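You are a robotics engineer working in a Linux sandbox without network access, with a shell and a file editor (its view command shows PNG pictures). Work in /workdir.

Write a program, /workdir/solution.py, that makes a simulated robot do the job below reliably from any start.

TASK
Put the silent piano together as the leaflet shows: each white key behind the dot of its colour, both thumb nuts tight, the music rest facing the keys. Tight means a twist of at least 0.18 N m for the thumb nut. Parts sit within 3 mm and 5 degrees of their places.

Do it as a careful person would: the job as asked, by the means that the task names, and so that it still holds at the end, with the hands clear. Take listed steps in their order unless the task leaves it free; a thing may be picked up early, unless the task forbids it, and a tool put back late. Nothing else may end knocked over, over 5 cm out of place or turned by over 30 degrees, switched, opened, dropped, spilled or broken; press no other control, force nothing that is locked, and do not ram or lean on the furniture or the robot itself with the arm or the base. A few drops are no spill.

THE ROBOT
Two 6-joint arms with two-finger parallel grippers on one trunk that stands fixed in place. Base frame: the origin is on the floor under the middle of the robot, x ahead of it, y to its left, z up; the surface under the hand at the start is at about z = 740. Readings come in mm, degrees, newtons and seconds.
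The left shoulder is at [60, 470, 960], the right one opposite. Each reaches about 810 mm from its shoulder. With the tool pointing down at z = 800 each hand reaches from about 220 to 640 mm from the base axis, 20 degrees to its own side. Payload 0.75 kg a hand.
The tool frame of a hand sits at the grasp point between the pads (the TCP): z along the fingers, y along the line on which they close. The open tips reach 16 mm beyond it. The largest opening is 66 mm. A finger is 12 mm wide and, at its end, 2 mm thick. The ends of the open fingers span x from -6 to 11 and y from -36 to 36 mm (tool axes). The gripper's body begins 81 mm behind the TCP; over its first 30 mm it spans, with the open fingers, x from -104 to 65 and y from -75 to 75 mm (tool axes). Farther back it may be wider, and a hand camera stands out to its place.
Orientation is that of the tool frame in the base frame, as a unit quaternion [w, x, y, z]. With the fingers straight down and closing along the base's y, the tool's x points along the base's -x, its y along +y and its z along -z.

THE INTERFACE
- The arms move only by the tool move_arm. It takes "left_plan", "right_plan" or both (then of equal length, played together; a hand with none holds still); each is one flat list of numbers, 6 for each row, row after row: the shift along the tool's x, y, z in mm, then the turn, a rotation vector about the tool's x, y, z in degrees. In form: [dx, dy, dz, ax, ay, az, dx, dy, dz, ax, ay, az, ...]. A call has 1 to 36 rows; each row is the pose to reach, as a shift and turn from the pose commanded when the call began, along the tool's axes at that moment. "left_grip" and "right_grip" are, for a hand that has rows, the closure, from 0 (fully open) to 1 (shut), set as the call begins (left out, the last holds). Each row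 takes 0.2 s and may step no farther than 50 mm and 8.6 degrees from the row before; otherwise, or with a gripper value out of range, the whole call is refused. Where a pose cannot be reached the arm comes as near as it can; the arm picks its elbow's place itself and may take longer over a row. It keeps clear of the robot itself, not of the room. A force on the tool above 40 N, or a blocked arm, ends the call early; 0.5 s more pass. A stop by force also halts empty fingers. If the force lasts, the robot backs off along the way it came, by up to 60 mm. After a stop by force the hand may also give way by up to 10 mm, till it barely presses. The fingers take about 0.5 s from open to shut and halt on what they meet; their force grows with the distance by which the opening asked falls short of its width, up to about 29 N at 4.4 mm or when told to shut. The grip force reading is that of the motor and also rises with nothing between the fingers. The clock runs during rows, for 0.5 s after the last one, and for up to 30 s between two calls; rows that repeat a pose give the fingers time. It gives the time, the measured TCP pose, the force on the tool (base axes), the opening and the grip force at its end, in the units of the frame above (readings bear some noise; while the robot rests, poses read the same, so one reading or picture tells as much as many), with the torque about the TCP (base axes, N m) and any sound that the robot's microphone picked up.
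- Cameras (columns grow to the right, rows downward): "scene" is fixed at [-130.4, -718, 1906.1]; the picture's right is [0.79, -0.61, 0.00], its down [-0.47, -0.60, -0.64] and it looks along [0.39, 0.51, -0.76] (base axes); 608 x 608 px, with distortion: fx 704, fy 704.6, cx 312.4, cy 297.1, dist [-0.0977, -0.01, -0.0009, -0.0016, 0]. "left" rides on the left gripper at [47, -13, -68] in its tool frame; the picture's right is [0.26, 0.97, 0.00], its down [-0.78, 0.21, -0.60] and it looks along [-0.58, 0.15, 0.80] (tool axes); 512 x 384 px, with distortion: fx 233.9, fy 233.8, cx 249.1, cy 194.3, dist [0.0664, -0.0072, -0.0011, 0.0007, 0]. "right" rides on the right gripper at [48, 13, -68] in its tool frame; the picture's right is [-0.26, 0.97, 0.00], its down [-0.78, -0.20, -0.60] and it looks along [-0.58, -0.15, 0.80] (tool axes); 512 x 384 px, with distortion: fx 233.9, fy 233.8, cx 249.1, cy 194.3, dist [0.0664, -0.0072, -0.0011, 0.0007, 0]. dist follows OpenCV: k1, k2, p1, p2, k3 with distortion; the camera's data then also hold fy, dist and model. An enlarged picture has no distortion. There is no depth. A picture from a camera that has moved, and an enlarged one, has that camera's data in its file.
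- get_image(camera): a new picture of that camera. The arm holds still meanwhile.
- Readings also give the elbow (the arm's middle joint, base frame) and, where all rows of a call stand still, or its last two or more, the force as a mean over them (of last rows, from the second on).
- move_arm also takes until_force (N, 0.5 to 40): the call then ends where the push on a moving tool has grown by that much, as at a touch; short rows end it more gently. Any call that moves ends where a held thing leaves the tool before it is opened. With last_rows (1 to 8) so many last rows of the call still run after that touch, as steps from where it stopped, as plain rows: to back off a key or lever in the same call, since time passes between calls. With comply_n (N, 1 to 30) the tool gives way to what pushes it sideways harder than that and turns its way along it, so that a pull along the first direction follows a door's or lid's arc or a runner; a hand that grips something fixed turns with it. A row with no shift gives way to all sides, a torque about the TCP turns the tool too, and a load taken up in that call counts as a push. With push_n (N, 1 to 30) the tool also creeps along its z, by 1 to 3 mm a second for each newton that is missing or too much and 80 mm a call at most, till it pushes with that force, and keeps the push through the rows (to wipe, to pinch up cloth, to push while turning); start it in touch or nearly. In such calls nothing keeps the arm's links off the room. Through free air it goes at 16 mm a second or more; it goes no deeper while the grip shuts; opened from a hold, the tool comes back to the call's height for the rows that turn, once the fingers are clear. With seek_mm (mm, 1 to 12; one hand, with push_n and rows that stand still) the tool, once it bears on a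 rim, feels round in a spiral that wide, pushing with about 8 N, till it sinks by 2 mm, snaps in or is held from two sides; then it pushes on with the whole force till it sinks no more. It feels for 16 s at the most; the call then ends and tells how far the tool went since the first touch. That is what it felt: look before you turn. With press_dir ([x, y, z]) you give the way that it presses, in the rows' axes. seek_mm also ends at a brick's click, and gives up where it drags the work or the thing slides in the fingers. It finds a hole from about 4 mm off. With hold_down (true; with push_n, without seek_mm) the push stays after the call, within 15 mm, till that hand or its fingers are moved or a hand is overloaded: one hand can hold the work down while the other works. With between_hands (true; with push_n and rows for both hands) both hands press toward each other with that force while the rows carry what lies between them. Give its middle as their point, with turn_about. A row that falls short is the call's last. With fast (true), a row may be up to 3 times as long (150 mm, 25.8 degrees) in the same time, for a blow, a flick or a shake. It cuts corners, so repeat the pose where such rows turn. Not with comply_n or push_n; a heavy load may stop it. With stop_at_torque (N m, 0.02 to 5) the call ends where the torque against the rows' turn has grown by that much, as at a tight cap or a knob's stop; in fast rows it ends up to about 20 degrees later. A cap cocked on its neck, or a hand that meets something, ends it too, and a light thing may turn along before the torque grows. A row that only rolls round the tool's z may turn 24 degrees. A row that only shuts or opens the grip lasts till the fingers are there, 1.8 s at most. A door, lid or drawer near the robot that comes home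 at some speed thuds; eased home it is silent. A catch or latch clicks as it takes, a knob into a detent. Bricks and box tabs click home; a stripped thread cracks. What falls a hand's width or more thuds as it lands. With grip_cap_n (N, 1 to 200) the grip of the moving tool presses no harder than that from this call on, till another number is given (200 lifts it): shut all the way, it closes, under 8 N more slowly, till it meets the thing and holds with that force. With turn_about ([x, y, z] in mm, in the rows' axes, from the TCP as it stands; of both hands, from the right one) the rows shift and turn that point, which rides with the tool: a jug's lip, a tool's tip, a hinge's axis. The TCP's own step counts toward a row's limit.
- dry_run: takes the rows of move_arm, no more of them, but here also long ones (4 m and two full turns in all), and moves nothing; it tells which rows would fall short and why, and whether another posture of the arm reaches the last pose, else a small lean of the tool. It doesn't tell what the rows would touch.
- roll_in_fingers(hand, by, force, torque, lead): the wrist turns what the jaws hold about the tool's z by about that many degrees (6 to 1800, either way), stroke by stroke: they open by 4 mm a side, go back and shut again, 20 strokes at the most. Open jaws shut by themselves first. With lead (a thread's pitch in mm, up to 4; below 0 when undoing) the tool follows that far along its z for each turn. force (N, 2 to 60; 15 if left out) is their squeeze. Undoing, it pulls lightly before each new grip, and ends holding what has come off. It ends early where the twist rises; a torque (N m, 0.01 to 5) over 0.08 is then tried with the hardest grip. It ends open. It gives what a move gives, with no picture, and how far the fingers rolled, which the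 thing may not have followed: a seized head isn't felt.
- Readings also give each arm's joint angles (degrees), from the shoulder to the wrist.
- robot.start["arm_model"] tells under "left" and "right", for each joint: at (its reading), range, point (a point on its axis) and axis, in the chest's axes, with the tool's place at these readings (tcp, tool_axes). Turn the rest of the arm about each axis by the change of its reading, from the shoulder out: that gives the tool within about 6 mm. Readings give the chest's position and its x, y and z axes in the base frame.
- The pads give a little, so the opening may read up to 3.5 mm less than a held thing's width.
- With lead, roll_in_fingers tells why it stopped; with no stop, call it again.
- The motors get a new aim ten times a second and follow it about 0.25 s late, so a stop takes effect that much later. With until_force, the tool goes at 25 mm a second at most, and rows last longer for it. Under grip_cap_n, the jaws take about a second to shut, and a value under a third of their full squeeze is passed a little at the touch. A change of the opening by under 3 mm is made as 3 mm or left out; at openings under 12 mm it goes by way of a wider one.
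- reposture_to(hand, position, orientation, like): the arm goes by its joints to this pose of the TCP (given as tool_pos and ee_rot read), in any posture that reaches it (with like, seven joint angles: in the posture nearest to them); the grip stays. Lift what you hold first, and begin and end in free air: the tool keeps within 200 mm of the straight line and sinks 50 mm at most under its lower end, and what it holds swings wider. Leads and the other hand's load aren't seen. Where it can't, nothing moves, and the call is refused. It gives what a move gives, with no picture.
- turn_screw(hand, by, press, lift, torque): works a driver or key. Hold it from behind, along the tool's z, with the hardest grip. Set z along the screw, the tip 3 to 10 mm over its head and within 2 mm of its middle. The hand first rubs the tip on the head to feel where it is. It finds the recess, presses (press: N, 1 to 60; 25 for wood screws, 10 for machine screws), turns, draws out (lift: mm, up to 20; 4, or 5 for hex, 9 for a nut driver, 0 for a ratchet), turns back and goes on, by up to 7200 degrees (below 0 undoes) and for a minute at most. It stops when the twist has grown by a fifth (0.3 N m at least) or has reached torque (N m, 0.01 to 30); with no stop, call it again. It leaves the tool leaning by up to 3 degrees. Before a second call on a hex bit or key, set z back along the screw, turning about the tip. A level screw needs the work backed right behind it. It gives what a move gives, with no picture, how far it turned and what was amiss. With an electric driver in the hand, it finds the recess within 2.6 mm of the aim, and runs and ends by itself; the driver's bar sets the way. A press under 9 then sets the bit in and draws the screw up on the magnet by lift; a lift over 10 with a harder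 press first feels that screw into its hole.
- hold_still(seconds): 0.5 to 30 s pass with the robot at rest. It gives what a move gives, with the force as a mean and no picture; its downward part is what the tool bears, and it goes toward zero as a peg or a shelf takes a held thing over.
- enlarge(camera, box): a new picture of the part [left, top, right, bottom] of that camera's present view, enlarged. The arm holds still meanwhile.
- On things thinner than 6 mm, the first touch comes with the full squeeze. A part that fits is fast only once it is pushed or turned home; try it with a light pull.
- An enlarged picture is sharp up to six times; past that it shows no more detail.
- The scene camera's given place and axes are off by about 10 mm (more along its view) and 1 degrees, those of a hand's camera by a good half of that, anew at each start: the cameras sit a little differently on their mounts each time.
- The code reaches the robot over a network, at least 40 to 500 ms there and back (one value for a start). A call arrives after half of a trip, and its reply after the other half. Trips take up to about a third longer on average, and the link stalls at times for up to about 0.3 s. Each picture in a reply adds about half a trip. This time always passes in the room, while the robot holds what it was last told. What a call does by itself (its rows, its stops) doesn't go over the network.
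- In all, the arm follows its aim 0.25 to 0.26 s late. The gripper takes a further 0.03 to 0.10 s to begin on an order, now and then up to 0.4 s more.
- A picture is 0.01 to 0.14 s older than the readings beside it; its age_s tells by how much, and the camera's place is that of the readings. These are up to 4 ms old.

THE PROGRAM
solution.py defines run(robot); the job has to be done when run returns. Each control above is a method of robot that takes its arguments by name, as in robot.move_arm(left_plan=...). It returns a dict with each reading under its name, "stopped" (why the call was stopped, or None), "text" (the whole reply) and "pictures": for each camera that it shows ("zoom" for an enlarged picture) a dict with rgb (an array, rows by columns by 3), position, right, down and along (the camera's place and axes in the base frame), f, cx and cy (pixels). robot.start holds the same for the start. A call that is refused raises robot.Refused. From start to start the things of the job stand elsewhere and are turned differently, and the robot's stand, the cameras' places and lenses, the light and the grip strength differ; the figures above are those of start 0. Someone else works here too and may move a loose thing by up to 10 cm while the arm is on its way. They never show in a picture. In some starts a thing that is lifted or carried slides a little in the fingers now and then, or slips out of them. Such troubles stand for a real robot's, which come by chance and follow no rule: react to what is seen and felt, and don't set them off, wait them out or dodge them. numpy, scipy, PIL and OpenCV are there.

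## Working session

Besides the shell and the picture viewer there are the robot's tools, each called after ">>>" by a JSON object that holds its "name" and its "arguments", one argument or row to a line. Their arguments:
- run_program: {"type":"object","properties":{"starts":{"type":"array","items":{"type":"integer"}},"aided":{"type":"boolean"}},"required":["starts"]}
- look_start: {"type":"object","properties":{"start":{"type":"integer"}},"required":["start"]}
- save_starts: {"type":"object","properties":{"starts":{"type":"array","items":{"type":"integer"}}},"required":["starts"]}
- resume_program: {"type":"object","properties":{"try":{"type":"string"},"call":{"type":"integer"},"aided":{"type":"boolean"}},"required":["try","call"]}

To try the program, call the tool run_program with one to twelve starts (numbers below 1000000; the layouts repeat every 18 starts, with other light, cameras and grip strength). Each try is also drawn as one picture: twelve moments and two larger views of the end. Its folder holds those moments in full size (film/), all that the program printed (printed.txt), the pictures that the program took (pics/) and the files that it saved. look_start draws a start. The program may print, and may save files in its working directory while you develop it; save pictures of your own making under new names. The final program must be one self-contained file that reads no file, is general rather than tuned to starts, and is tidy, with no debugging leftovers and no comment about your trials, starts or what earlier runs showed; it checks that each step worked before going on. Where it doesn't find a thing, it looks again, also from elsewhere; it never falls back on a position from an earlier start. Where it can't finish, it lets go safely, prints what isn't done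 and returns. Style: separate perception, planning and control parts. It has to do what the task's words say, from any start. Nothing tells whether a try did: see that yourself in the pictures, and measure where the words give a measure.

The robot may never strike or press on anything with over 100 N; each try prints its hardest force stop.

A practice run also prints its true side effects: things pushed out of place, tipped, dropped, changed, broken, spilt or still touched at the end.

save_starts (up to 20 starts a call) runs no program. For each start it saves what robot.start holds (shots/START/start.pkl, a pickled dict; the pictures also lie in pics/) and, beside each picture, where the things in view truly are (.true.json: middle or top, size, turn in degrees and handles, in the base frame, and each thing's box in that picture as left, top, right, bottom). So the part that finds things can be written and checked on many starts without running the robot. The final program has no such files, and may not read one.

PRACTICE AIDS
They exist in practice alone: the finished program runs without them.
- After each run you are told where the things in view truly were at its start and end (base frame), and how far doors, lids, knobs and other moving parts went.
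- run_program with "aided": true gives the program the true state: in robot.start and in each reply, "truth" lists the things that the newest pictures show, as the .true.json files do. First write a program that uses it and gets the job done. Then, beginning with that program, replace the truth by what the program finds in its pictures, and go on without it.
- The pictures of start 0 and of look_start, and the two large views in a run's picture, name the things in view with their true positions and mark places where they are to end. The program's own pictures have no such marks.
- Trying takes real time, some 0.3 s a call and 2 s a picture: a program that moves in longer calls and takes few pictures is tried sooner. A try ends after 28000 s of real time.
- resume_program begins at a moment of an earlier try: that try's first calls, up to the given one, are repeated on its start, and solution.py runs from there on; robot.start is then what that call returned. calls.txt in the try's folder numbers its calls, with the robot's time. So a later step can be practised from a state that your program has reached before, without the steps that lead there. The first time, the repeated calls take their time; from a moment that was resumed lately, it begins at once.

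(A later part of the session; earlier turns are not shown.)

```bash
cd /workdir && cat src/d_scene.py
```

```text
# ======================================================================
# Perception: calibrating the arms, and keeping track of the parts
# ======================================================================

class Calibration:
    """Finds the arms' errors from repeated sightings of parts that lie still on the table."""

    PRIOR = np.array([0.5, 0.5, 0.5, 1.4, 1.6, 2.0, 4.0, 5.0, 4.0, 0.4, 0.4, 0.4, 2.0, 2.0, 2.5, 0.3, 0.5, 0.1])
    MODEL_ERROR = spread_of(0.3, 0.3, 0.5, 0.2, 0.2, 0.1)
    PLANAR = [0, 1, 5]

    def __init__(self, chains):
        self.chains, self.landmarks, self.sightings = chains, [], []
        self.covariance = np.diag(np.tile(self.PRIOR, 2) ** 2)

    def new_landmark(self, T):
        self.landmarks.append(level(T))
        self.covariance = np.pad(self.covariance, (0, 3))
        self.covariance[-3:, -3:] = spread_of(30, 30, 10)
        return len(self.landmarks) - 1

    def add(self, picture, landmark, fit):
        values, axes = np.linalg.eigh(fit.information)
        values = np.maximum(values, 1e-6)
        noise = axes @ np.diag(1 / values) @ axes.T + self.MODEL_ERROR
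        seen = inverse(picture.pose) @ fit.pose
        offset = axes @ (axes.T @ fit.gradient / values)
        self.sightings.append((picture.hand, picture.q, landmark, seen, np.linalg.inv(np.linalg.cholesky(noise)), offset))

    def slopes(self, hand, q, T, landmark=None):
        """How a thing at T seems to move, in its own axes, with each unknown."""
        chain, first = self.chains[hand], 18 * HANDS.index(hand)
        slopes = np.zeros((6, len(self.covariance)))
        slopes[:, first:first + 18] = -adjoint(inverse(T) @ chain.camera(q)) @ chain.sensitivity(q)
        if landmark is not None:
            slopes[self.PLANAR, 36 + 3 * landmark + np.arange(3)] = 1
        return slopes

    def spread(self, hand, q, T, landmark=None):
        slopes = self.slopes(hand, q, T, landmark)
        return slopes @ self.covariance @ slopes.T

    def doubt(self, hand):
        """The standard deviation (mm) of a camera's place on its hand, the worst way."""
        first = 18 * HANDS.index(hand) + 6
        return np.sqrt(np.linalg.eigvalsh(self.covariance[first:first + 3, first:first + 3])[-1])

    def solve(self):
        stiffness = np.r_[np.tile(self.PRIOR, 2), np.full(3 * len(self.landmarks), 50.0)] ** -2
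        for round_ in range(4):
            errors = np.concatenate([self.chains[hand].errors for hand in HANDS])
            normal, pull = np.diag(stiffness), stiffness * np.pad(errors, (0, len(stiffness) - 36))
            for hand, q, landmark, seen, root, offset in self.sightings:
                T = self.landmarks[landmark]
                miss = root @ (to_vector(inverse(self.chains[hand].camera(q) @ seen) @ T) + offset)
                slopes = root @ self.slopes(hand, q, T, landmark)
                weight = 1 / (1 + miss @ miss / 12) if round_ else 1.0
                normal += weight * slopes.T @ slopes
                pull += weight * slopes.T @ miss
            self.covariance = np.linalg.inv(normal)
            step = -self.covariance @ pull
            for hand, change in zip(HANDS, step[:36].reshape(2, 18)):
                self.chains[hand].errors += change
            for index, (x, y, yaw) in enumerate(step[36:].reshape(-1, 3)):
                self.landmarks[index] = self.landmarks[index] @ shift(x, y) @ turn("z", yaw)


Lie = namedtuple("Lie", "pose shape template")


class Part:
    """A thing of the kit. `pose` is None while it is not known where it is."""

    def __init__(self, name, kind, shape, grasps=(), note=None):
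        self.name, self.kind, self.note, self.shape, self.template = name, kind, note, shape, Template(shape)
        self.grasps = [grasp for grasp in grasps if not shape.contains(apply(grasp.hold, hand_points(grasp.opening)[1]), 4).any()]
        self.failures, self.relays, self.misses = Counter(), 0, 0
        self.pose = self.last_pose = self.landmark = None
        self.holder = self.grasp = self.in_hand = self.seat = self.stud = None

    @cached_property
    def lies(self):
        """The ways in which the part may come to rest after a fall."""
        poses = self.shape.lies()[:1 if self.kind == "nut" else None]
        return [Lie(T, shape, Template(shape)) for T, shape in zip(poses, map(self.shape.moved, poses))]

    def nearest_lie(self, up):
        """The way of lying that comes nearest to having this direction of the part up."""
        return max(self.lies, key=lambda lie: lie.pose[2, :3] @ up)

    def loose(self):
        return self.pose is not None and not (self.holder or self.seat or self.stud)

    def flat(self):
        """Whether it stands on the table the right way up."""
        return stands_flat(self.pose)

    def lose(self):
        self.last_pose = self.last_pose if self.pose is None else self.pose
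        self.pose = self.holder = None

    def covers(self, points, margin=0.0):
        """Which points lie over the part, seen from above."""
        local = apply(inverse(self.pose), points) - self.shape.middle
        return (np.abs(local[..., :2]) < self.shape.extent[:2] + margin).all(-1)


class TableMap:
    """Where the table top is, and what stands tall behind the bed (the leaflet)."""

    CELL = 5.0
    XS, YS = np.arange(100.0, 1000.0, CELL), np.arange(-850.0, 850.0, CELL)
    CELLS = grid(XS, YS, [TABLE_Z])

    def __init__(self, pictures, scene):
        bare = np.zeros(len(self.CELLS), bool)
        for picture in pictures:
            picture.pose = scene.chains[picture.hand].camera(picture.q)
            bare |= (picture.odds()[TABLE][picture.cells(picture.pixels_of(self.CELLS))] > 0.5) \
                & (np.linalg.norm(self.CELLS - picture.pose[:3, 3], axis=1) < 750)
        bare = cv2.morphologyEx(self.image(bare), cv2.MORPH_OPEN, np.ones((3, 3), np.uint8))
        parts = self.image(np.any([part.covers(self.CELLS, 18) for part in scene.parts if part.pose is not None], axis=0))
        _, labels = cv2.connectedComponents(bare | parts)
        patch = np.isin(labels, labels[parts > 0])
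        top = np.zeros_like(bare)
        cv2.fillConvexPoly(top, cv2.convexHull(cv2.findNonZero(bare * patch)), 1)
        self.inland = self.CELL * (cv2.distanceTransform(top, cv2.DIST_L2, 3) - cv2.distanceTransform(1 - top, cv2.DIST_L2, 3))
        behind = self.CELLS - scene.bed.pose[:3, 3]
        unexplained = self.image((behind[:, 0] > 130) & (np.abs(behind[:, 1]) < 380)) & (1 - (bare | parts))
        tall = cv2.morphologyEx(unexplained, cv2.MORPH_OPEN, np.ones((9, 9), np.uint8))
        self.heights = np.minimum(5 * self.CELL * cv2.distanceTransform(tall, cv2.DIST_L2, 3), 450)

    def image(self, cells):
        return cells.reshape(len(self.XS), len(self.YS)).astype(np.uint8)

    def from_edge(self, points):
        """How far inside the table's edge points lie."""
        i = np.clip((points[..., 0] - self.XS[0]) / self.CELL + 0.5, 0, len(self.XS) - 1).astype(int)
        j = np.clip((points[..., 1] - self.YS[0]) / self.CELL + 0.5, 0, len(self.YS) - 1).astype(int)
        return self.inland[i, j]


class Scene:
    """What is known of the table and the parts on it."""

    AT_REST = spread_of(2.0, 2.0, 0.7, 0.25, 0.25, 1.0)
    NUDGED = spread_of(7.0, 7.0, 0.7, 0.25, 0.25, 4.0)
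    ROUGH = spread_of(3.0, 4.0, 0.1, 0.1, 0.1, 2.0)
    IN_FINGERS = spread_of(3.0, 1.0, 2.5, 1.0, 4.0, 1.0)
    SLIPS = (shift(), turn("y", 6), turn("y", -6), shift(x=5), shift(x=-5), shift(z=4), turn("y", 14), turn("y", -14))
    ON_PINS = spread_of(0.3, 0.3, 3.0, 1.5, 0.5, 0.15)
    ON_STUD = spread_of(0.5, 0.5, 1.0, 0.3, 0.3, 0.1)
    PERCHED = spread_of(3.0, 3.0, 5.0, 8.0, 3.0, 2.0)
    OFFERED = spread_of(3.0, 3.0, 3.0, 1.5, 1.5, 1.5)
    FALLEN = spread_of(4.0, 3.0, 0.7, 1.0, 0.5, 2.0)

    def __init__(self, chains):
        self.chains, self.calibration, self.table = chains, Calibration(chains), None
        self.bed = Part("key bed", "bed", bed_shape())
        self.parts = [self.bed]
        self.parts += [Part(f"{name} key", "white", white_key_shape(note), white_key_grasps(note), note)
                       for note, name in enumerate(DOT_NAMES)]
        self.parts += [Part("black key", "black", black_key_shape(), black_key_grasps()) for _ in BLACK_PINS]
        self.parts += [Part("key rail", "rail", rail_shape(), rail_grasps())]
        self.parts += [Part("thumb nut", "nut", nut_shape(), nut_grasps()) for _ in range(2)]
        self.parts += [Part("music rest", "rest", rest_shape(), rest_grasps())]
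        self.seats, self.hints = seats_on_bed(), []

    def missing(self):
        return [part for part in self.parts if part.pose is None]

    def held(self):
        return next((part for part in self.parts if part.holder), None)

    def open_seats(self, part):
        taken = [other.seat or other.stud for other in self.parts]
        return [seat for seat in self.seats if (seat.kind, seat.note) == (part.kind, part.note) and seat not in taken]

    def bodies(self, without=None):
        return [(part.shape, part.pose) for part in self.parts
                if part is not without and part.pose is not None and part.seat is None]

    def obstacles(self):
        """What the hands have to keep clear of; a lost part counts as lying where it was."""
        places = ((part, part.last_pose if part.pose is None else part.pose) for part in self.parts)
        return [(part, T) for part, T in places if T is not None and not (part.holder or part.seat)]

    def join(self, part, seat):
        """Count a part as seated: from now on it is a piece of the bed's shape."""
        part.seat, part.stud = seat, None
        self.bed.shape = Shape(bed_shape().solids + [solid.moved(other.seat.pose, other.seat.play) for other in self.parts
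                                                     if other.seat for solid in other.shape.solids])
        self.bed.template = Template(self.bed.shape)

    # ----- from afar -----

    def track(self, picture, part, spread):
        """Fit a part near where it is thought to be. Returns the fit if it is good, and
        whether the picture shows that the part is gone."""
        if part.template.support(picture, part.pose)[0].max() < 0.3:
            return None, False
        blur = np.sqrt(spread[0, 0] + spread[1, 1] + 4 * spread[5, 5])
        start = part.template.polish(picture, part.pose, spread) if blur > 4 else None
        fit = Fit(picture, part.shape, part.pose, spread, self.bodies(part), start)
        shown, agreement = part.template.support(picture, fit.pose)
        if fit.share > 0.55 and agreement > 0.2:
            return fit, False
        return None, shown.mean() > 0.5 and len(fit.edges.ids) > 25 and fit.share < 0.35 and agreement < 0

    def explained(self, model, T):
        """Whether a part at T would lie largely where known parts are."""
        spots = apply(T, model.template.points[model.template.materials != TABLE])
        return sum(part.covers(spots, 3).mean() for part in self.parts if part.loose()) > 0.35

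    def next_hint(self):
        """The corners of the likeliest thing that was glimpsed and is still unexplained."""
        kinds = [part.kind for part in self.missing()]
        self.hints = [(count, model, T) for count, model, T in self.hints if model.kind in kinds and not self.explained(model, T)]
        if not self.hints:
            return None
        _, model, T = max(self.hints, key=lambda hint: hint[0])
        self.hints = [hint for hint in self.hints if gap(hint[2], T)[0] > 25]
        return apply(T, model.shape.middle + model.shape.extent * grid((-1, 0, 1), (-1, 0, 1), (-1, 1)))

    def likelihood(self, points):
        """How likely a missing part is to lie at each point: near where it was, else around the bed."""
        centre = (self.bed.last_pose if self.bed.pose is None else self.bed.pose)[:3, 3]
        odds = np.exp(-(((points - centre) / (330, 650, np.inf)) ** 2).sum(1))
        for part in self.missing():
            if part.last_pose is not None:
                odds += 30 * np.exp(-(((points - apply(part.last_pose, part.shape.middle)) / (120, 120, np.inf)) ** 2).sum(1))
        return odds

    def still_open(self, picture, points):
        """How much doubt a picture leaves about what lies at each point."""
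        pixels = picture.pixels_of(points)
        shown = picture.shows(pixels, 12) & (np.linalg.norm(points - picture.pose[:3, 3], axis=1) < 500)
        busy = cv2.blur(np.float32(picture.odds()[IVORY:].max(0) > 0.3), (17, 17))[picture.cells(pixels)] > 0.15
        known = np.any([part.covers(points, 15) for part in self.parts if part.loose()] or [shown & False], axis=0)
        return np.where(shown, np.where(busy & ~known, 0.65, 0.2), 1.0)

    def discover(self, picture, kind):
        """Look all over a picture for the missing parts of a kind; yields each with its fit.

        What looks right but isn't shown well enough is noted as a hint for the next view.
        """
        missing = [part for part in self.missing() if part.kind == kind]
        known = [part for part in self.parts if part.loose()]

        def free(places):
            near = np.linalg.norm(places - picture.pose[:3, 3], axis=1) < 620
            return near & ~np.any([part.covers(places) for part in known] or [~near], axis=0)

        model = self.parts[2] if kind == "white" else missing[0]
        for guess in model.template.candidates(picture, model.template.on_table(picture, free), len(missing) + 2):
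            waiting = [part for part in missing if part.pose is None]
            if not waiting or self.explained(model, guess):
                continue
            spread = self.ROUGH * (4 if kind == "bed" else 1) + self.calibration.spread(picture.hand, picture.q, guess)
            start = model.template.polish(picture, guess, spread)
            note = dot_colour(picture, start) if kind == "white" else None
            part = next((part for part in waiting if part.note == note), None)
            fit = Fit(picture, (part or model).shape, guess, 4 * spread, self.bodies(part), start)
            shown, agreement = (part or model).template.support(picture, fit.pose)
            if part and fit.pinned and fit.share > 0.58 and agreement > 0.3 and shown.min() > 0.3 and shown.mean() > 0.45:
                part.pose = fit.pose
                yield part, fit
            elif fit.count > 30 and fit.share > 0.4 and agreement > 0.5:
                self.hints.append((fit.count, model, fit.pose))

    def study(self, picture):
        """Use a picture of the untouched table to calibrate the arms and to find the parts."""
        calibration = self.calibration
        for kinds in (("bed",), STEPS):
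            self.place(picture)
            for part in [part for part in self.parts if part.kind in kinds and part.pose is not None]:
                spread = calibration.spread(picture.hand, picture.q, part.pose, part.landmark)
                fit, gone = self.track(picture, part, 2 * spread + self.AT_REST / 4)
                if fit:
                    calibration.add(picture, part.landmark, fit)
                elif gone:
                    part.lose()
            for kind in kinds:
                if any(part.kind == kind for part in self.missing()) and (kind == "bed" or self.bed.pose is not None):
                    for part, fit in self.discover(picture, kind):
                        part.landmark = calibration.new_landmark(fit.pose)
                        calibration.add(picture, part.landmark, fit)
            calibration.solve()
        self.place(picture)

    def place(self, picture):
        """Bring the parts and a picture's camera up to date with the calibration."""
        for part in self.parts:
            if part.pose is not None:
                part.pose = self.calibration.landmarks[part.landmark]
        picture.place(self.chains[picture.hand], int(4 + 3 * self.calibration.doubt(picture.hand)))

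    def review(self, picture):
        """Use a picture, once the arms are calibrated, to see what has moved and what was missing."""
        for part in [part for part in self.parts if part.loose() and part.flat()]:
            fit, gone = self.track(picture, part, self.AT_REST)
            if gone:
                part.lose()
            elif fit and fit.pinned:
                part.pose = level(fit.pose)
        for kind in ("bed",) + STEPS:
            for part in [part for part in self.missing() if part.kind == kind]:
                if part.pose is None and (kind == "bed" or part.last_pose is None):
                    list(self.discover(picture, kind))
                elif part.pose is None and self.bed.pose is not None:
                    self.find_again(picture, part)

    def find_again(self, picture, part):
        """Look for a lost part, which may lie any way up: on the table, on other things or on its pins."""
        news, relief, guesses = picture.news(self.bodies()), Relief(self, without=[part]), []

        def near(places):
            return np.linalg.norm(places - picture.pose[:3, 3], axis=1) < 620

        for lie in part.lies:
            last = part.last_pose @ inverse(lie.pose)
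            for batches, spread in ((lie.template.on_table(news, near), self.FALLEN), (relief.draped(lie.shape, last), self.PERCHED)):
                guesses += [(lie, T, spread) for T in lie.template.candidates(news, batches, 2)]
        fits = [self.fit_lying(picture, news, part, *guess) for guess in guesses]
        fits = [fit for fit in fits if self.plausible(picture, news, part, fit)]
        if fits:
            fits += self.fits_any_way_up(picture, news, part, max(fits, key=Fit.merit).pose)
        for seat in self.open_seats(part):
            guess = seat.nearest(self.bed.pose, part.last_pose)
            if gap(guess, part.last_pose)[0] < 60:
                fits += [self.close_fit(picture, part, raised(guess, share * seat.depth), self.ON_PINS) for share in (0, 0.4, 0.8)]
        fit = max((fit for fit in fits if self.plausible(picture, news, part, fit)), key=Fit.merit, default=None)
        if fit is not None and fit.share > 0.65 and part.template.support(picture, fit.pose)[0].min() > 0.5:
            part.pose = fit.pose
        elif fit is not None:
            self.hints.append((fit.count, part, fit.pose))

    def fit_lying(self, picture, news, part, lie, T, spread):
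        """Fit a part that lies in a certain way, with that way's axes within `spread` of T."""
        start, to_part = lie.template.polish(news, T, spread), adjoint(inverse(lie.pose))
        fit = self.close_fit(picture, part, T @ lie.pose, to_part @ spread @ to_part.T, start @ lie.pose)
        fit.prior = (1.0 if lie is part.lies[0] else 0.87) * (0.92 if spread is self.PERCHED else 1.0)
        return fit

    def fits_any_way_up(self, picture, news, part, T):
        """Fits of a part in all its ways of lying, at about the place that the pose T gives it."""
        axes = T @ inverse(part.nearest_lie(T[2, :3]).pose)
        places = [(axes, self.PERCHED)] + [(level(axes), self.NUDGED)] * int(axes[2, 3] < TABLE_Z + 12)
        return [self.fit_lying(picture, news, part, lie, *place) for lie in part.lies for place in places]

    def plausible(self, picture, news, part, fit):
        """Whether a fit shows a lost part rather than something known."""
        lie = part.nearest_lie(fit.pose[2, :3])
        T = fit.pose @ inverse(lie.pose)
        inside = apply(T, lie.template.points[lie.template.materials != TABLE] - 5 * UP)
        overlap = max(shape.contains(apply(inverse(at), inside), 0).mean() for shape, at in self.bodies())
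        dotted = part.kind == "white" and lie is part.lies[0]
        return fit.pinned and fit.count > 18 and fit.share > 0.45 and overlap < 0.3 and lie.template.support(news, T)[1] > 0.3 \
            and not (dotted and dot_colour(picture, fit.pose) not in (None, part.note))

    def pinned_seat(self, part):
        """The seat whose pins a loose part has in its holes, if there is one."""
        for seat in self.open_seats(part):
            offsets = seat.offsets(self.bed.pose, part.pose)
            if np.abs(offsets[:, :2]).max() < 2 and offsets[:, 2].max() < seat.depth - 4 and lean_of(part.pose) < 15:
                return seat
        return None

    # ----- from close by -----

    def close_fit(self, picture, part, guess, spread, start=None):
        return Fit(picture, part.shape, guess, spread, self.bodies(part), start, (8.0, 4.0, 2.0, 1.5))

    def refit(self, picture, part, guess, spread, start=None):
        """A close fit if it is a good one, else None."""
        fit = self.close_fit(picture, part, guess, spread, start)
        return fit if fit.count >= 25 and fit.share > 0.5 else None

    def confirm(self, picture, part):
        """Sharpen the pose of a part that lies still; it is lost if it isn't there."""
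        fit = self.refit(picture, part, level(part.pose), self.AT_REST) if part.flat() else None
        if fit is None or fit.share < 0.85:
            others = self.fits_any_way_up(picture, picture, part, part.pose) + [self.close_fit(picture, part, part.pose, self.AT_REST)]
            others = [other for other in others if other.share > 0.55 and other.merit() > (1.1 * fit.merit() if fit else 18)]
            fit = max(others, key=Fit.merit, default=fit)
        if fit is None:
            part.lose()
            raise Trouble(f"the {part.name} isn't where it was")
        part.pose = fit.pose

    def sight_offered(self, picture, part):
        """Sharpen the pose of a part in one hand as the other hand's camera sees it."""
        lie = part.nearest_lie(apply(inverse(part.pose), picture.pose[:3, 3]))
        fit = max(self.close_fit(picture, part, part.pose, self.OFFERED),
                  self.fit_lying(picture, picture, part, lie, part.pose @ inverse(lie.pose), self.OFFERED), key=Fit.merit)
        if fit.count >= 25 and fit.share > 0.5:
            part.pose = fit.pose

    def follow_bed(self, picture):
        """Follow the bed, which the work shifts a little, as far as a picture shows it."""
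        bed, guess = self.bed, level(self.bed.pose)
        fit = self.close_fit(picture, bed, guess, self.AT_REST)
        if fit.share < 0.5 and len(fit.edges.ids) > 70:
            nudged = self.close_fit(picture, bed, guess, self.NUDGED, bed.template.polish(picture, guess, self.NUDGED))
            if nudged.share > 0.45 and nudged.merit() > 1.5 * fit.merit():
                fit = nudged
            elif fit.share < 0.3:
                bed.lose()
                raise Trouble("the key bed isn't where it was")
        if fit.count >= 25 and fit.share > 0.4:
            bed.pose = fit.pose

    def measure_hold(self, picture, part):
        """See how a part lies in the fingers; it counts as lying as before unless the picture shows otherwise."""
        tool = self.chains[part.holder].tool(picture.q)
        guess, to_part = tool @ part.in_hand, adjoint(inverse(part.in_hand) @ PAD)
        spread = to_part @ self.IN_FINGERS @ to_part.T
        fit = self.refit(picture, part, guess, spread / 12)
        for slip in self.SLIPS:
            if fit is None or fit.share < 0.88:
                other = self.refit(picture, part, guess, spread, tool @ PAD @ slip @ inverse(PAD) @ part.in_hand)
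                if other and other.merit() > (1.1 * fit.merit() + 4 if fit else 30):
                    fit = other
        part.pose = guess if fit is None else fit.pose
        part.in_hand = inverse(tool) @ part.pose

    def above_seat(self, picture, part, seat):
        """How far a part that was let go stands above its seat at its highest hole; None if it isn't seen on its pins."""
        self.follow_bed(picture)
        guess = seat.nearest(self.bed.pose, part.pose)
        fits = [self.refit(picture, part, guess, self.ON_PINS, raised(guess, share * seat.depth)) for share in (0, 0.3, 0.6)]
        if not any(fits):
            return None
        part.pose = max(filter(None, fits), key=Fit.merit).pose
        return seat.offsets(self.bed.pose, part.pose)[:, 2].max()

    def height_on_stud(self, picture, nut, height):
        """How high a nut, thought to be about `height` above its seat, rides on its stud; None if it doesn't show there."""
        nut.pose = raised(self.bed.pose @ nut.stud.pose, height)
        self.follow_bed(picture)
        nut.pose = raised(self.bed.pose @ nut.stud.pose, height)
        fit = self.refit(picture, nut, nut.pose, self.ON_STUD)
        if fit is None:
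            return None
        nut.pose = fit.pose
        return nut.stud.offsets(self.bed.pose, nut.pose)[0, 2]
```

```bash
cd /workdir && cat src/e_plan.py src/f_moves.py
```

```text
# ======================================================================
# Planning: clearances, routes and views
# ======================================================================

def underside(shape):
    """Points all over a shape's bounding box, leaving out its inside."""
    axes = [np.linspace(low, high, int((high - low) / 12) + 2) for low, high in zip(shape.low, shape.high)]
    points = grid(*axes)
    return points[np.isclose(np.abs(points - shape.middle), shape.extent).sum(1) >= 2]


class Relief:
    """The heights of everything on the table, to check clearances against."""

    ORIGIN, SIZE = np.array([100.0, -850.0]), (900, 1700)
    ARM_FOOT = ((125, 25.0), (80, 250.0))
    TRUNK_FRONT, TRUNK_HEIGHT = 178, 92.0

    def __init__(self, scene, without=(), reserved=()):
        self.table = scene.table
        heights = np.zeros(self.SIZE, np.float32)
        bodies = [(part.shape, T) for part, T in scene.obstacles() if part not in without]
        tops = [apply(T, solid.corners()) for shape, T in [*bodies, *reserved] for solid in shape.solids]
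        for corners in sorted(tops, key=lambda corners: corners[:, 2].max()):
            outline = cv2.convexHull(np.round(8 * (corners[:, 1::-1] - self.ORIGIN[::-1])).astype(np.int32))
            cv2.fillConvexPoly(heights, outline, float(corners[:, 2].max() - TABLE_Z), shift=3)
        for chain in scene.chains.values():
            for radius, height in self.ARM_FOOT:
                cv2.circle(heights, np.round(chain.shoulder[1::-1] - self.ORIGIN[::-1]).astype(int).tolist(), radius, height, -1)
        trunk = heights[:self.TRUNK_FRONT - int(self.ORIGIN[0])]
        trunk[:] = np.maximum(trunk, self.TRUNK_HEIGHT)
        if self.table is not None:
            heights = np.maximum(heights, cv2.resize(self.table.heights, self.SIZE[::-1]))
        self.near = cv2.dilate(heights, np.ones((5, 5), np.uint8))
        self.wide = cv2.dilate(heights, np.ones((15, 15), np.uint8))

    def cells(self, points):
        cells = np.clip(points[..., :2] - self.ORIGIN + 0.5, 0, np.array(self.SIZE) - 1).astype(int)
        return cells[..., 0], cells[..., 1]

    def draped(self, shape, near):
        """Batches of poses, around `near`, of a shape that rests on other things like a rod along its x."""
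        places = grid(*[np.arange(-135.0, 136, 3)] * 2)
        places = places[np.linalg.norm(places, axis=1) < 136] + near[:2, 3]
        rear, front = (np.linspace(0, end, 10)[1:] for end in (shape.low[0], shape.high[0]))
        for yaw in np.radians(yaw_of(near) + np.arange(-75, 76, 3)):
            along, across = np.array([[np.cos(yaw), np.sin(yaw), 0], [-np.sin(yaw), np.cos(yaw), 0]])
            behind, ahead = (self.wide[self.cells(places[:, None] + side[:, None] * along[:2])] for side in (rear, front))
            slopes = (ahead[:, None] - behind[..., None]) / (front - rear[:, None])
            heights = (behind[..., None] - slopes * rear[:, None]).reshape(len(places), -1)
            rows = np.nonzero((heights.max(1) > 1) & (heights.max(1) < 90))[0]
            chords = heights[rows].argmax(1)
            x = unit(along + slopes.reshape(len(places), -1)[rows, chords, None] * UP)
            yield pose(np.c_[places[rows], TABLE_Z + heights[rows, chords]], np.stack([x, across + 0 * x, np.cross(x, across)], -1))

    def room(self, poses, points, wide=True):
        """For each pose, how far the lowest of the points stays above what is under it."""
        world = points @ np.swapaxes(poses[..., :3, :3], -1, -2) + poses[..., None, :3, 3]
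        return (world[..., 2] - TABLE_Z - (self.wide if wide else self.near)[self.cells(world)]).min(-1)

    def hand_room(self, tools, opening):
        """Height to spare under a hand that works close to things."""
        ends, others = hand_points(round(opening))
        return np.minimum(self.room(tools, ends, wide=False), self.room(tools, others) - 5)


def straight(chain, start, goal, step=8.0):
    """Joint angles along the straight way between two tool poses."""
    distance, angle = gap(start, goal)
    count = int(max(distance / step, angle / 3)) + 1
    return chain.joints(np.stack([between(start, goal, k / count) for k in range(1, count + 1)]))


def swings(chain, start, goal):
    """Ways between two postures: first one that turns about the vertical, then the joints' own."""
    count = int(np.abs((goal - start) * (2, 2, 2, 1, 1, 1)).max() / 4) + 2
    fractions = np.linspace(0, 1, count + 1)[1:]
    A, B = chain.tool(start), chain.tool(goal)
    by_joints = goal[0] - start[0] - goal[5] + start[5]
    heading = by_joints + wrap(yaw_of(B @ turn("z", 90)) - yaw_of(A @ turn("z", 90)) - by_joints)
    wrists = [(T @ shift(z=-chain.HAND))[:3, 3] for T in (A, B)]
    ends = [pose(rotation=T[:3, :3]) for T in (A, turn("z", -heading) @ B)]
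    yield chain.joints(np.stack([pose(wrists[0] + f * (wrists[1] - wrists[0])) @ turn("z", f * heading)
                                 @ between(*ends, f) @ shift(z=chain.HAND) for f in fractions]))
    yield start + fractions[:, None] * (goal - start)


def route(chain, relief, start, goal, opening, load=None):
    """A free way from one posture to another: up, across as low as will do, and down.

    `load` is the held part, which has to stay over the table. Returns the joint angles, or None.
    """
    points = np.concatenate(hand_points(round(opening)))
    if load is not None:
        points = np.concatenate([points, apply(load.in_hand, underside(load.shape))])
    ends = [chain.tool(start), chain.tool(goal)]

    def across(a, b):
        for way in swings(chain, a, b):
            if chain.slack(way).min() > -2 and np.abs(np.diff(way, axis=0)).max() < 30:
                tools = np.stack([chain.tool(q) for q in way])
                if relief.room(tools, points).min() > 12 and (load is None or over_table(tools)):
                    return way

    def over_table(tools):
        inland = relief.table.from_edge((tools @ load.in_hand @ np.r_[load.shape.middle, 1])[:, :3])
        return inland.min() >= min(inland[0], inland[-1], 50) - 8

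    lifts = [max(0.0, 18 - relief.room(T, points)) for T in ends]
    levels = [T[2, 3] + min(lift, 90.0) for T, lift in zip(ends, lifts)]
    for extra in (0, 15, 35, 60, 90, 130):
        tops = [raised(T, max(level, min(levels) + extra) - T[2, 3]) for T, level in zip(ends, levels)]
        up, down = straight(chain, ends[0], tops[0]), straight(chain, tops[1], ends[1])
        a, b = up[-1], chain.joints(tops[1])
        if min(chain.slack(np.vstack([up, down, b]))) < -2:
            break
        stops = [[]] if extra < 60 else [[]] + [[q] for q in detours(chain, a, b)]
        for stop in stops:
            legs = [across(*leg) for leg in zip([a] + stop, stop + [b])]
            if all(leg is not None for leg in legs):
                return np.vstack([up, *legs, down])
    return None


def detours(chain, start, goal):
    """Postures beside the way between two others."""
    middles = (chain.tool(q) for q in ((start + goal) / 2, 0.8 * start + 0.2 * goal, 0.2 * start + 0.8 * goal))
    postures = [chain.joints(shift(x, 0, z) @ middle) for middle in middles
                for x, z in ((-60, 0), (60, 0), (-130, 20), (0, 80), (-100, 100))]
    return [q for q in postures if chain.slack(q) > 0]


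class Views:
    """A stock of postures, high over the near half of the table, from which a hand can look."""

    def __init__(self, chain, side):
        rng = np.random.default_rng(0)
        draws = rng.uniform((220, -60, 890, -180, -10, -25), (440, 640, 1080, 180, 50, 25), (4000, 6))
        tools = np.stack([pointing((x, side * y, z), *angles) for x, y, z, *angles in draws])
        postures = chain.joints(tools)
        usable = (chain.slack(postures) > 6) & (postures[:, 2] > 28) & (np.abs(postures[:, 3]) < 70)
        self.chain, self.postures, self.tools = chain, postures[usable], tools[usable]

    def sight(self, lens, points, farthest):
        """Which points each posture would show, through the lens of an earlier picture."""
        shown = []
        for cameras in np.array_split(self.tools @ self.chain.camera_in_tool(), 20):
            offsets = points - cameras[:, None, :3, 3]
            distances = np.linalg.norm(offsets, axis=2)
            shown.append(lens.shows(lens.project(offsets @ cameras[:, :3, :3]), 12)
                         & (distances < farthest) & (-offsets[..., 2] > 0.66 * distances))
        return np.concatenate(shown)

    def travel(self, q):
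        return np.abs((self.postures - q) * (2, 2, 2, 1, 1, 1)).max(1)

    def worth(self, lens, points, interest, q):
        """How much of interest each posture would show, for the way there from `q`."""
        far, near = (self.sight(lens, points, farthest) @ np.float32(interest) for farthest in (480, 340))
        return (far + 0.4 * near) / (1 + self.travel(q) / 1500)


# ======================================================================
# Planning: which hand takes which part how, and where it puts it
# ======================================================================

Hold = namedtuple("Hold", "hand grasp hold cost")
Pick = namedtuple("Pick", "part hand grasp cost spot")
Delivery = namedtuple("Delivery", "pose seat lift")
Exchange = namedtuple("Exchange", "pose hand grasp cost")
HOVER = 36.0
STANDOFF = 110.0
LEAST_STROKE = 60
RELAY_COST = 1.5
TRIES_PER_HOLD = 3


def strain(chain, tools, margin=3.0):
    """How hard tool poses, and those just above them, are to reach: 0 at ease, infinite out of reach."""
    q = chain.joints(np.stack([tools, raised(tools, HOVER)]))
    stretch = np.maximum(52 - q[..., 2], 0) / 20
    cramp = np.maximum(14 - np.minimum(q - chain.LOW, chain.HIGH - q)[..., [0, 1, 3, 4, 5]], 0) / 12
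    cost = stretch ** 2 + (cramp ** 2).sum(-1)
    return np.where((chain.slack(q) > margin) & (q[..., 2] > 19 + 2 * margin), cost, np.inf).max(0)


def stroke_range(chain, relief, axis, hold):
    """How far (degrees) a hand that holds a nut can swing about its upright `axis`, clockwise and back."""
    limits = []
    for sign in (-1, 1):
        angles = sign * np.arange(0.0, 330.0, 5.0)
        tools = np.stack([axis @ turn("z", angle) @ hold for angle in angles])
        q, room = chain.joints(raised(tools, 8)), relief.room(tools, hand_points(36)[1])
        good = (chain.slack(q) > 2) & (q[:, 2] > min(26, q[0, 2] - 4)) & (room > min(6, room[0] - 1))
        good[1:] &= np.abs(np.diff(q, axis=0)).max(1) < 20
        limits.append(angles[max(np.argmin(np.r_[good, False]) - 1, 0)])
    return limits


class Planner:
    """Chooses grasps and places for the scene as it stands."""

    SPOTS = np.stack([shift(x, y, TABLE_Z) @ turn("z", yaw) for x, y, yaw
                      in grid(np.arange(225.0, 620, 26), np.arange(-420.0, 421, 28), np.arange(0.0, 360, 30))])
    BESIDE_BED = np.stack([turn("z", side) @ shift(x, y) @ turn("z", yaw) for side, x, y, yaw
                           in grid((0, 180), np.arange(-160.0, 161, 20), np.arange(156.0, 200, 5), (0, 90, 180, 270))])

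    MEETINGS = np.stack([shift(x, y, TABLE_Z + z) @ turn("z", yaw) @ turn("x", roll) for x, y, z, yaw, roll
                         in grid((290, 340, 390, 440), (-110, 0, 110), (100, 140, 180), (-20, 0, 20, 160, 180, 200), range(0, 360, 15))])

    def __init__(self, scene):
        self.scene, self.chains, self.relief = scene, scene.chains, Relief(scene)
        self.known_takers = {}

    def seating(self, part, hand, grasp, hold, margin=3.0):
        """The best way to seat a part that is held so, and its cost."""
        options = [(np.inf, None)]
        for seat in self.scene.open_seats(part) if grasp.exact else ():
            goals = seat.poses(self.scene.bed.pose)
            tools = raised(goals, min(seat.depth, 12)) @ hold
            costs = strain(self.chains[hand], tools, margin) + grasp.cost
            lifts = np.maximum(2.0 - self.relief.hand_room(goals @ hold, grasp.release), 0.0)
            costs[lifts > max(seat.depth - 5 - margin, 4 - margin)] = np.inf
            if part.kind == "nut":
                steps = LEAST_STROKE // 15
                costs = np.max([np.roll(costs, step) for step in range(steps + 1)], axis=0)
                roll = self.chains[hand].joints(tools)[:, 5]
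                costs = costs + np.nan_to_num(roll + 170) / 600
                costs[~(np.roll(roll, steps) > roll)] = np.inf
            best = costs.argmin()
            options.append((costs[best], Delivery(goals[best], seat, lifts[best])))
        return min(options, key=lambda option: option[0])

    def takers(self, part):
        """The hands and grasps that can seat a part, with their costs."""
        if (part.kind, part.note) not in self.known_takers:
            costs, takers = {}, []
            for hand, grasp in product(HANDS, [grasp for grasp in part.grasps if grasp.exact]):
                key = (hand, grasp.tilt if part.kind == "nut" else grasp)
                if key not in costs:
                    costs[key] = self.seating(part, hand, grasp, grasp.hold)[0]
                takers.append(Hold(hand, grasp, grasp.hold, costs[key]))
            self.known_takers[part.kind, part.note] = [taker for taker in takers if taker.cost < np.inf]
        return self.known_takers[part.kind, part.note]

    def givers(self, part):
        """The hands and grasps that can lift a part from where it lies, with their costs."""
        relief = Relief(self.scene, without=[part])
        facing = {grasp: part.pose[2, :3] @ grasp.outward for grasp in part.grasps if not (grasp.rescue and part.flat())}
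        grasps = [grasp for grasp in facing if facing[grasp] > 0.6 and relief.hand_room(grasp.tool(part.pose), grasp.opening) > 1]
        givers = (Hold(hand, grasp, grasp.hold, strain(self.chains[hand], grasp.tool(part.pose)) + 0.3 * grasp.cost
                       + 4 * (1 - facing[grasp]) + part.failures[hand, grasp]) for hand, grasp in product(HANDS, grasps))
        return [giver for giver in givers if giver.cost < np.inf]

    def direct(self, part):
        """The best way to take a part straight to its seat."""
        seating = {(taker.hand, taker.grasp): taker.cost for taker in self.takers(part)}
        picks = [Pick(part, hand, grasp, cost + seating.get((hand, grasp), np.inf), None)
                 for hand, grasp, _, cost in self.givers(part)]
        return min(picks, key=lambda pick: pick.cost, default=Pick(part, None, None, np.inf, None))

    def free_spots(self, part, relief):
        """Where on the table a part could lie, and what each place costs."""
        base = underside(part.shape)
        base = np.c_[base, np.ones(len(base))][base[:, 2] < 1]
        spots = self.SPOTS[::12] if part.kind == "nut" else np.concatenate([self.SPOTS, level(self.scene.bed.pose) @ self.BESIDE_BED])
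        spots = spots[self.scene.table.from_edge(spots @ np.r_[part.shape.middle, 1]) > 20]
        spots = spots[self.scene.table.from_edge(base @ np.swapaxes(spots, 1, 2)).min(1) > 6]
        spots = spots[relief.room(spots, base[:, :3]) > -1]
        middles = (spots @ np.r_[part.shape.middle, 1])[:, :3]
        tight = relief.room(spots, base[:, :3] + 8 * np.sign(base[:, :3] - part.shape.middle) * (1, 1, 0)) < -1
        return spots, np.linalg.norm(middles - part.pose[:3, 3], axis=1) / 600 + 15 / self.scene.table.from_edge(middles) + 0.5 * tight

    def relay(self, part, givers, without=(), reserved=(), takers=None):
        """The best spot on the table for one of the `givers` to leave a part for a hand that can seat it."""
        relief, takers = Relief(self.scene, [part, *without], reserved), takers or self.takers(part)
        spots, costs = self.free_spots(part, relief)
        best = Pick(part, None, None, np.inf, None)
        if not (givers and takers and len(spots)):
            return best
        give, take = (np.array([strain(self.chains[way.hand], spots @ way.hold) + way.cost for way in ways])
                      for ways in (givers, takers))

        def cheapest(ways, prices, spot, margin):
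            free = (k for k in np.argsort(prices)[:np.isfinite(prices).sum()]
                    if relief.hand_room(spot @ ways[k].hold, ways[k].grasp.opening + margin) > 1)
            return next(((ways[k], prices[k]) for k in free), (None, np.inf))

        bounds = costs + give.min(0) + take.min(0)
        for index in np.argsort(bounds):
            if bounds[index] >= best.cost - 0.1:
                break
            giver, price = cheapest(givers, give[:, index], spots[index], 0)
            cost = costs[index] + price + cheapest(takers, take[:, index], spots[index], 6)[1]
            if cost < best.cost:
                best = Pick(part, giver.hand, giver.grasp, cost, spots[index])
        return best

    def make_room(self, part):
        """The move that clears away what keeps a part from being passed on."""
        for kinds in (("nut",), ("nut", "rail"), STEPS):
            movable = [other for other in self.scene.parts if other.kind in kinds and other.loose() and other is not part]
            wish = self.relay(part, self.givers(part), movable)
            if wish.spot is not None:
                room = Shape([box(*np.c_[part.shape.low - (22, 10, 0), part.shape.high + (22, 10, 0)], UNKNOWN, False)])
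                outline = apply(wish.spot, underside(room))
                for other in sorted(movable, key=lambda other: -other.covers(outline, 10).sum())[:2]:
                    pick = self.relay(other, self.givers(other), reserved=[(room, wish.spot)])
                    if pick.spot is not None and other.covers(outline, 10).any():
                        return pick
        raise Trouble(f"no hand can get the {part.name} to its place")

    def next_pick(self, parts):
        """The part to fetch next, if need be only to pass it on by way of the table."""
        parts = sorted(parts, key=lambda part: abs(part.pose[1, 3]))
        best = min(map(self.direct, parts), key=lambda pick: pick.cost)
        for part in parts:
            toll = RELAY_COST * (1 + part.relays)
            if best.cost > min((taker.cost for taker in self.takers(part)), default=np.inf) + toll:
                pick = self.relay(part, self.givers(part))
                if pick.cost + toll < best.cost:
                    return pick
        return best if best.cost < np.inf else self.make_room(parts[0])

    def rescue(self, part):
        """The best way to take up a part that has fallen over or onto something."""
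        best = Pick(part, None, None, np.inf, None)
        for giver in sorted(self.givers(part), key=lambda giver: giver.cost + giver.grasp.quarter_turns)[:12]:
            cost = giver.cost + (self.exchange(part, giver).cost if giver.grasp.quarter_turns else 0.5 * giver.grasp.exact)
            if cost < best.cost:
                best = Pick(part, giver.hand, giver.grasp, cost, None)
        if best.hand is None:
            raise Trouble(f"no hand can take up the fallen {part.name}")
        return best

    def exchange(self, part, giver):
        """Where and how the other hand can take a part over, from a face that is nearer to its top."""
        hand, best = HANDS[1 - HANDS.index(giver.hand)], Exchange(None, None, None, np.inf)
        poses = self.MEETINGS @ part.lies[0].pose
        costs = (poses[:, 2, 3] - TABLE_Z) / 200

        def effort(hand, grasp, hold):
            chain, tools = self.chains[hand], poses @ hold
            drawn_back = poses @ pose(STANDOFF * grasp.outward) @ hold
            outboard = np.sign(chain.shoulder[1]) * (poses[:, 1, :3] @ grasp.outward)
            able = (outboard > 0.4) & (chain.slack(chain.joints(drawn_back)) > 3)
            able[able] = self.relief.room(tools[able], hand_bulk()) > 20
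            return np.where(able, strain(chain, tools), np.inf)

        costs = costs + effort(giver.hand, giver.grasp, giver.hold)
        costs[self.relief.room(poses, underside(part.shape)) < 30] = np.inf
        poses, costs = poses[costs < np.inf], costs[costs < np.inf]
        prices = {grasp: grasp.cost + 3 * grasp.quarter_turns + part.failures[hand, grasp] for grasp in part.grasps
                  if grasp.quarter_turns < giver.grasp.quarter_turns and (grasp.rescue or part.kind == "rest")}
        for grasp in sorted(prices, key=prices.get) if len(poses) else ():
            if prices[grasp] + costs.min() < best.cost and hands_apart(giver.hold, grasp.hold):
                totals = costs + prices[grasp] + effort(hand, grasp, grasp.hold)
                if totals.min() < best.cost:
                    best = Exchange(poses[totals.argmin()], hand, grasp, totals.min())
        return best

    def delivery(self, part, due):
        """Where the held part goes: to its seat if that is `due` and the hand can get it there, else to the table."""
        hold = Hold(part.holder, part.grasp, inverse(part.in_hand), 0.0)
        cost, delivery = self.seating(part, *hold[:3], margin=0.0)
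        if due and cost < np.inf and part.misses < TRIES_PER_HOLD:
            return delivery
        spot = self.relay(part, [hold]).spot
        if spot is None and not stands_flat(part.last_pose):
            spot = self.relay(part, [hold], takers=[hold]).spot
        return Delivery(part.last_pose if spot is None else spot, None, 0.0)
```

```bash
cd /workdir && cat src/g_arm.py src/h_job.py
```

```text
# ======================================================================
# Control: the arms
# ======================================================================

class Arm:
    """One arm, steered joint by joint so that its sag and friction are made up for."""

    WIDEST = 66.0
    WHOLE_PICTURE = [0.0, 0.0, 512.0, 384.0]
    LEAST_STEP = np.array([0.05, 0.06, 0.08, 0.15, 0.15, 0.15])
    RUN_UP = np.array([0.6, 0.0, 0.0, 0.8, 0.0, 1.0])

    def __init__(self, robot, hand):
        self.robot, self.hand = robot, hand
        start = robot.start
        shoulder = np.array(start["chest position"]) + start["arm_model"][hand]["point"][1]
        self.side = np.sign(shoulder[1])
        self.signs = np.array([-self.side, 1, 1, -self.side, 1, -self.side])
        self.nominal = Chain(shoulder)
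        self.read(start)
        lens = start["pictures"][hand]
        camera = pose(lens["position"], orthonormal(np.array([lens["right"], lens["down"], lens["along"]]).T))
        self.chain = Chain(shoulder, inverse(self.nominal.tool(self.q)) @ camera)
        self.aim, self.wanted, self.since, self.direction = None, self.q, self.q, np.zeros(6)
        self.learned, self.table_colours = np.zeros((2, 6)), []

    def read(self, reply):
        """Take the joint angles from a reply, sharpened by the finer reading of the tool's pose."""
        w, x, y, z = reply[f"{self.hand}_ee_rot"]
        tool = pose(reply[f"{self.hand}_tool_pos"], Rotation.from_quat([x, y, z, w]).as_matrix())
        q = self.signs * np.delete(reply[f"{self.hand}_joint angles"], 2)
        weights = 1 / np.array([0.12, 0.12, 0.12, 0.06, 0.06, 0.06])
        slopes = np.vstack([self.nominal.jacobian(q, tool) * weights[:, None], np.eye(6) / 0.035])
        misses = np.r_[to_vector(inverse(self.nominal.tool(q)) @ tool) * weights, np.zeros(6)]
        self.q = q + np.linalg.lstsq(slopes, misses, rcond=None)[0]
        self.opening = float(reply[f"{self.hand}_grip_width"])
        self.moment = np.array(reply[f"{self.hand}_moment"], float)

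    def tool(self):
        return self.chain.tool(self.q)

    def picture(self):
        """An undistorted picture, taken anew if the arm had not yet come to rest."""
        data = self.robot.enlarge(camera=self.hand, box=self.WHOLE_PICTURE)["pictures"]["zoom"]
        if np.linalg.norm(apply(self.nominal.tool(self.q), self.chain.mount[:3, 3]) - data["position"]) > 3:
            self.read(self.robot.hold_still(seconds=0.5))
            data = self.robot.enlarge(camera=self.hand, box=self.WHOLE_PICTURE)["pictures"]["zoom"]
        colour = table_colour(data["rgb"])
        if colour is not None and len(self.table_colours) < 8:
            self.table_colours.append(colour)
        gain = COLOURS[TABLE] / np.median(self.table_colours or [COLOURS[TABLE]], axis=0)
        picture = Picture(data, self.hand, self.q, self.opening, gain)
        picture.place(self.chain, 4)
        return picture

    def anchor(self):
        """Command the pose that the arm stands in, so that later rows count from a known pose."""
        aim = self.nominal.tool(self.q - self.lag(self.q, np.zeros(6)))
        x, y, z, w = Rotation.from_matrix(aim[:3, :3]).as_quat()
        self.read(self.robot.reposture_to(hand=self.hand, position=aim[:3, 3].tolist(), orientation=[w, x, y, z],
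                                          like=np.insert(self.signs * self.q, 2, 0).tolist()))
        self.aim, self.wanted, self.since, self.direction = aim, self.q, self.q, np.zeros(6)

    def lag(self, q, direction):
        """How far each joint stands beyond its command after moving that way (0: at rest)."""
        torque = self.nominal.gravity(q)
        sag = 0.2 * np.array([0, 1, 0, 0, 0, 0]) + torque * (0, 0.125, 0.17, 1.3, 1.3, 0)
        friction = np.array([0.12, 0.15, 0.35, 0.15, 0.22, 0.25]) + np.abs(torque) * (0, 0.085, 0, 0, 0, 0)
        return sag - direction * friction + ((1 + direction) * self.learned[0] + (1 - direction) * self.learned[1]) / 2

    def play(self, aims, **options):
        """Send commanded poses as rows, in as many calls as they need."""
        rows, most_turn = [], 25.0 if options.get("fast") else 8.3
        for aim in aims:
            last = rows[-1] if rows else self.aim
            distance, angle = gap(last, aim)
            count = int(max(distance / 48, angle / most_turn)) + 1
            rows += [between(last, aim, k / count) for k in range(1, count + 1)]
        while rows:
            count = 1
            while count < min(len(rows), 36) and gap(self.aim, rows[count])[1] < 178 - most_turn:
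                count += 1
            plan = [float(value) for row in rows[:count] for value in to_vector(inverse(self.aim) @ row)]
            reply = self.robot.move_arm(**{f"{self.hand}_plan": plan}, **options)
            self.read(reply)
            self.aim, rows = rows[count - 1], rows[count:]
            if reply["stopped"]:
                self.aim = None
                raise Stopped(f"the {self.hand} arm was {reply['stopped']}")

    def in_reach(self, postures):
        if np.isnan(postures).any():
            raise Trouble(f"the {self.hand} arm can't reach that far")
        return postures

    def aims(self, postures):
        """What to command so that the joints pass through these postures."""
        aims = []
        for q in postures:
            moved = np.abs(q - self.since) > self.LEAST_STEP
            self.direction = np.where(moved, np.sign(q - self.since), self.direction)
            self.since, self.wanted = np.where(moved, q, self.since), q
            aims.append(self.nominal.tool(q - self.lag(q, self.direction)))
        return aims

    def paced(self, way, pace):
        """Postures along a way at up to `pace` mm a row, closer together toward its end."""
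        tools = [self.nominal.tool(q) for q in self.in_reach(way)]
        lengths = [max(distance, 4.5 * angle * pace / 30, 1e-6) for distance, angle in map(gap, tools, tools[1:])]
        marks = np.r_[0, np.cumsum(lengths)]
        stations, stride = [marks[-1]], min(pace, 2.0)
        while stations[0] > 1.3 * stride:
            stations.insert(0, stations[0] - stride)
            stride = min(pace, 2.2 * stride)
        return np.stack([np.interp(stations, marks, angles) for angles in way.T], axis=1)

    def follow(self, way, pace=30.0, **options):
        if self.aim is None:
            self.anchor()
        self.play(self.aims(self.paced(np.vstack([self.wanted, way]), pace)), **options)

    def goal(self):
        """The pose that the tool was last sent to."""
        return self.chain.tool(self.q if self.aim is None else self.wanted)

    def slide(self, T, pace=12.0, **options):
        """Move the tool straight to a pose."""
        self.follow(straight(self.chain, self.goal(), T), pace, **options)

    def rise(self, height, pace=12.0, **options):
        self.slide(raised(self.goal(), height), pace, **options)

    def sweep(self, tools, **options):
        """Move the tool through poses, one a row."""
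        if self.aim is None:
            self.anchor()
        self.play(self.aims(self.in_reach(self.chain.joints(np.stack(tools)))), **options)

    def ease(self, T, height=12.0, up=UP):
        """Come down to a pose with every joint sliding one way, which makes its friction repeatable."""
        if self.aim is None:
            self.anchor()
        top, goal, below = (self.chain.joints(pose(z * up) @ T) for z in (height, 0, -height))
        onward = np.where(below >= goal, 1, -1)
        start = top - onward * np.maximum(self.RUN_UP - onward * (goal - top), 0) * (self.RUN_UP > 0)
        postures = np.vstack([self.paced(np.stack([self.wanted, start]), 12.0), self.paced(np.stack([start, goal]), 3.5)])
        self.play(self.aims(postures))
        miss = np.clip(self.q - goal, -0.6, 0.6)
        self.learned = np.clip(self.learned + 0.3 * miss * np.array([self.direction > 0, self.direction < 0]), -0.9, 0.9)

    def closure(self, opening):
        return {f"{self.hand}_grip": float(np.clip(1 - opening / self.WIDEST, 0, 1))}

    def grip(self, opening, **options):
        if self.aim is None:
            self.anchor()
        self.play([self.aim], **self.closure(opening), **options)


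# ======================================================================
# Control: moving about and looking over the table
# ======================================================================

class Rig:
    """Both arms and the scene they work in."""

    CELLS = grid(np.arange(220.0, 821, 30), np.arange(-720.0, 721, 30), [TABLE_Z])

    def __init__(self, robot):
        self.arms = {hand: Arm(robot, hand) for hand in HANDS}
        self.scene = Scene({hand: arm.chain for hand, arm in self.arms.items()})
        self.views = {hand: Views(arm.chain, arm.side) for hand, arm in self.arms.items()}
        self.lenses, self.survey_pictures = {}, []

    def travel(self, arm, goal, opening=None):
        """Go to a posture by a free way, with the other arm out of the way."""
        for other in self.arms.values():
            if other is not arm:
                self.park(other)
        self.go(arm, goal, opening)

    def go(self, arm, goal, opening=None):
        load = self.scene.held()
        load = load if load and load.holder == arm.hand else None
        way = route(arm.chain, Relief(self.scene), arm.q, goal, max(arm.opening, opening or 0), load)
        if way is None:
            raise Trouble(f"no free way for the {arm.hand} arm")
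        arm.follow(way, 22.0 if load else 36.0, **(arm.closure(opening) if opening else {}))
        if load:
            load.pose = arm.tool() @ load.in_hand

    def park(self, arm):
        place = np.array([300.0, arm.side * 470.0, 960.0])
        if np.linalg.norm(arm.tool()[:3, 3] - place) > 60:
            goal = arm.chain.joints(pointing(place, 180))
            self.go(arm, np.r_[goal[:5], np.clip(arm.q[5], -150, 150)])

    def look_from(self, arm, posture):
        self.travel(arm, posture, Arm.WIDEST)
        picture = self.lenses[arm.hand] = arm.picture()
        if self.scene.table is None:
            self.scene.study(picture)
            self.survey_pictures.append(picture.table_only())
        else:
            self.scene.review(picture)
        return picture

    def best_view(self, points, interest, used):
        """The free arm and the unused posture that would show the most of interest."""
        held = self.scene.held()
        worth = {hand: views.worth(self.lenses[hand], points, interest, self.arms[hand].q) * ~used[hand]
                 for hand, views in self.views.items() if not (held and held.holder == hand)}
        hand = max(worth, key=lambda hand: worth[hand].max())
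        best = worth[hand].argmax()
        used[hand] |= self.views[hand].travel(self.views[hand].postures[best]) < 25
        return self.arms[hand], self.views[hand].postures[best]

    def no_views(self):
        return {hand: np.zeros(len(views.postures), bool) for hand, views in self.views.items()}

    def views_of(self, shape, T, count):
        """Pictures of a shape at T from one place after another."""
        points, used = apply(T, underside(shape)), self.no_views()
        for _ in range(count):
            arm, posture = self.best_view(points, np.ones(len(points)), used)
            self.travel(arm, posture, Arm.WIDEST)
            yield arm.picture()

    def survey(self):
        """Calibrate both arms on the bed, then look around until every part is found."""
        scene = self.scene
        for arm in self.arms.values():
            arm.grip(Arm.WIDEST)
            self.lenses[arm.hand] = arm.picture()
        interest = np.exp(-((self.CELLS[:, 0] - 450) / 220) ** 2 - (self.CELLS[:, 1] / 200) ** 2)
        for arm in self.arms.values():
            views = self.views[arm.hand]
            used = np.zeros(len(views.postures), bool)
            for _ in range(12):
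                sightings = sum(hand == arm.hand and landmark == scene.bed.landmark
                                for hand, _, landmark, *_ in scene.calibration.sightings)
                if scene.bed.pose is None:
                    sight = views.sight(self.lenses[arm.hand], self.CELLS, 520)
                    best = (sight @ interest).argmax()
                    interest[sight[best]] *= 0.5
                elif sightings < 2 or scene.calibration.doubt(arm.hand) > 0.6:
                    best = self.telling_view(arm, used, sightings)
                else:
                    break
                used[best] = True
                self.look_from(arm, views.postures[best])
        if scene.bed.pose is None:
            raise Trouble("the key bed is not to be seen")
        self.search(least=4)
        scene.table = TableMap(self.survey_pictures, scene)

    def telling_view(self, arm, used, sightings):
        """The view of the bed that would tell the most about an arm's errors."""
        scene, views, bed = self.scene, self.views[arm.hand], self.scene.bed
        shown = views.sight(self.lenses[arm.hand], apply(bed.pose, bed.template.points), 460).mean(1) * ~used
        choices = np.nonzero(shown >= min(0.55, 0.9 * shown.max()) if sightings else shown == shown.max())[0]
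        noise = 2 * scene.calibration.MODEL_ERROR
        gains = [np.linalg.slogdet(noise + scene.calibration.spread(arm.hand, q, bed.pose, bed.landmark))[1]
                 for q in views.postures[choices]]
        return choices[np.argmax(gains + 2 * shown[choices] - views.travel(arm.q)[choices] / 300)]

    def search(self, least=0, most=16):
        """Look at the table from new places, the likeliest first, until no part is missing."""
        scene, unseen, used = self.scene, np.ones(len(self.CELLS)), self.no_views()
        for count in range(most):
            if count >= least and not scene.missing():
                return
            points = scene.next_hint()
            if points is None:
                points, interest = self.CELLS, unseen * scene.likelihood(self.CELLS)
            else:
                interest = np.ones(len(points))
            unseen *= scene.still_open(self.look_from(*self.best_view(points, interest, used)), self.CELLS)
```

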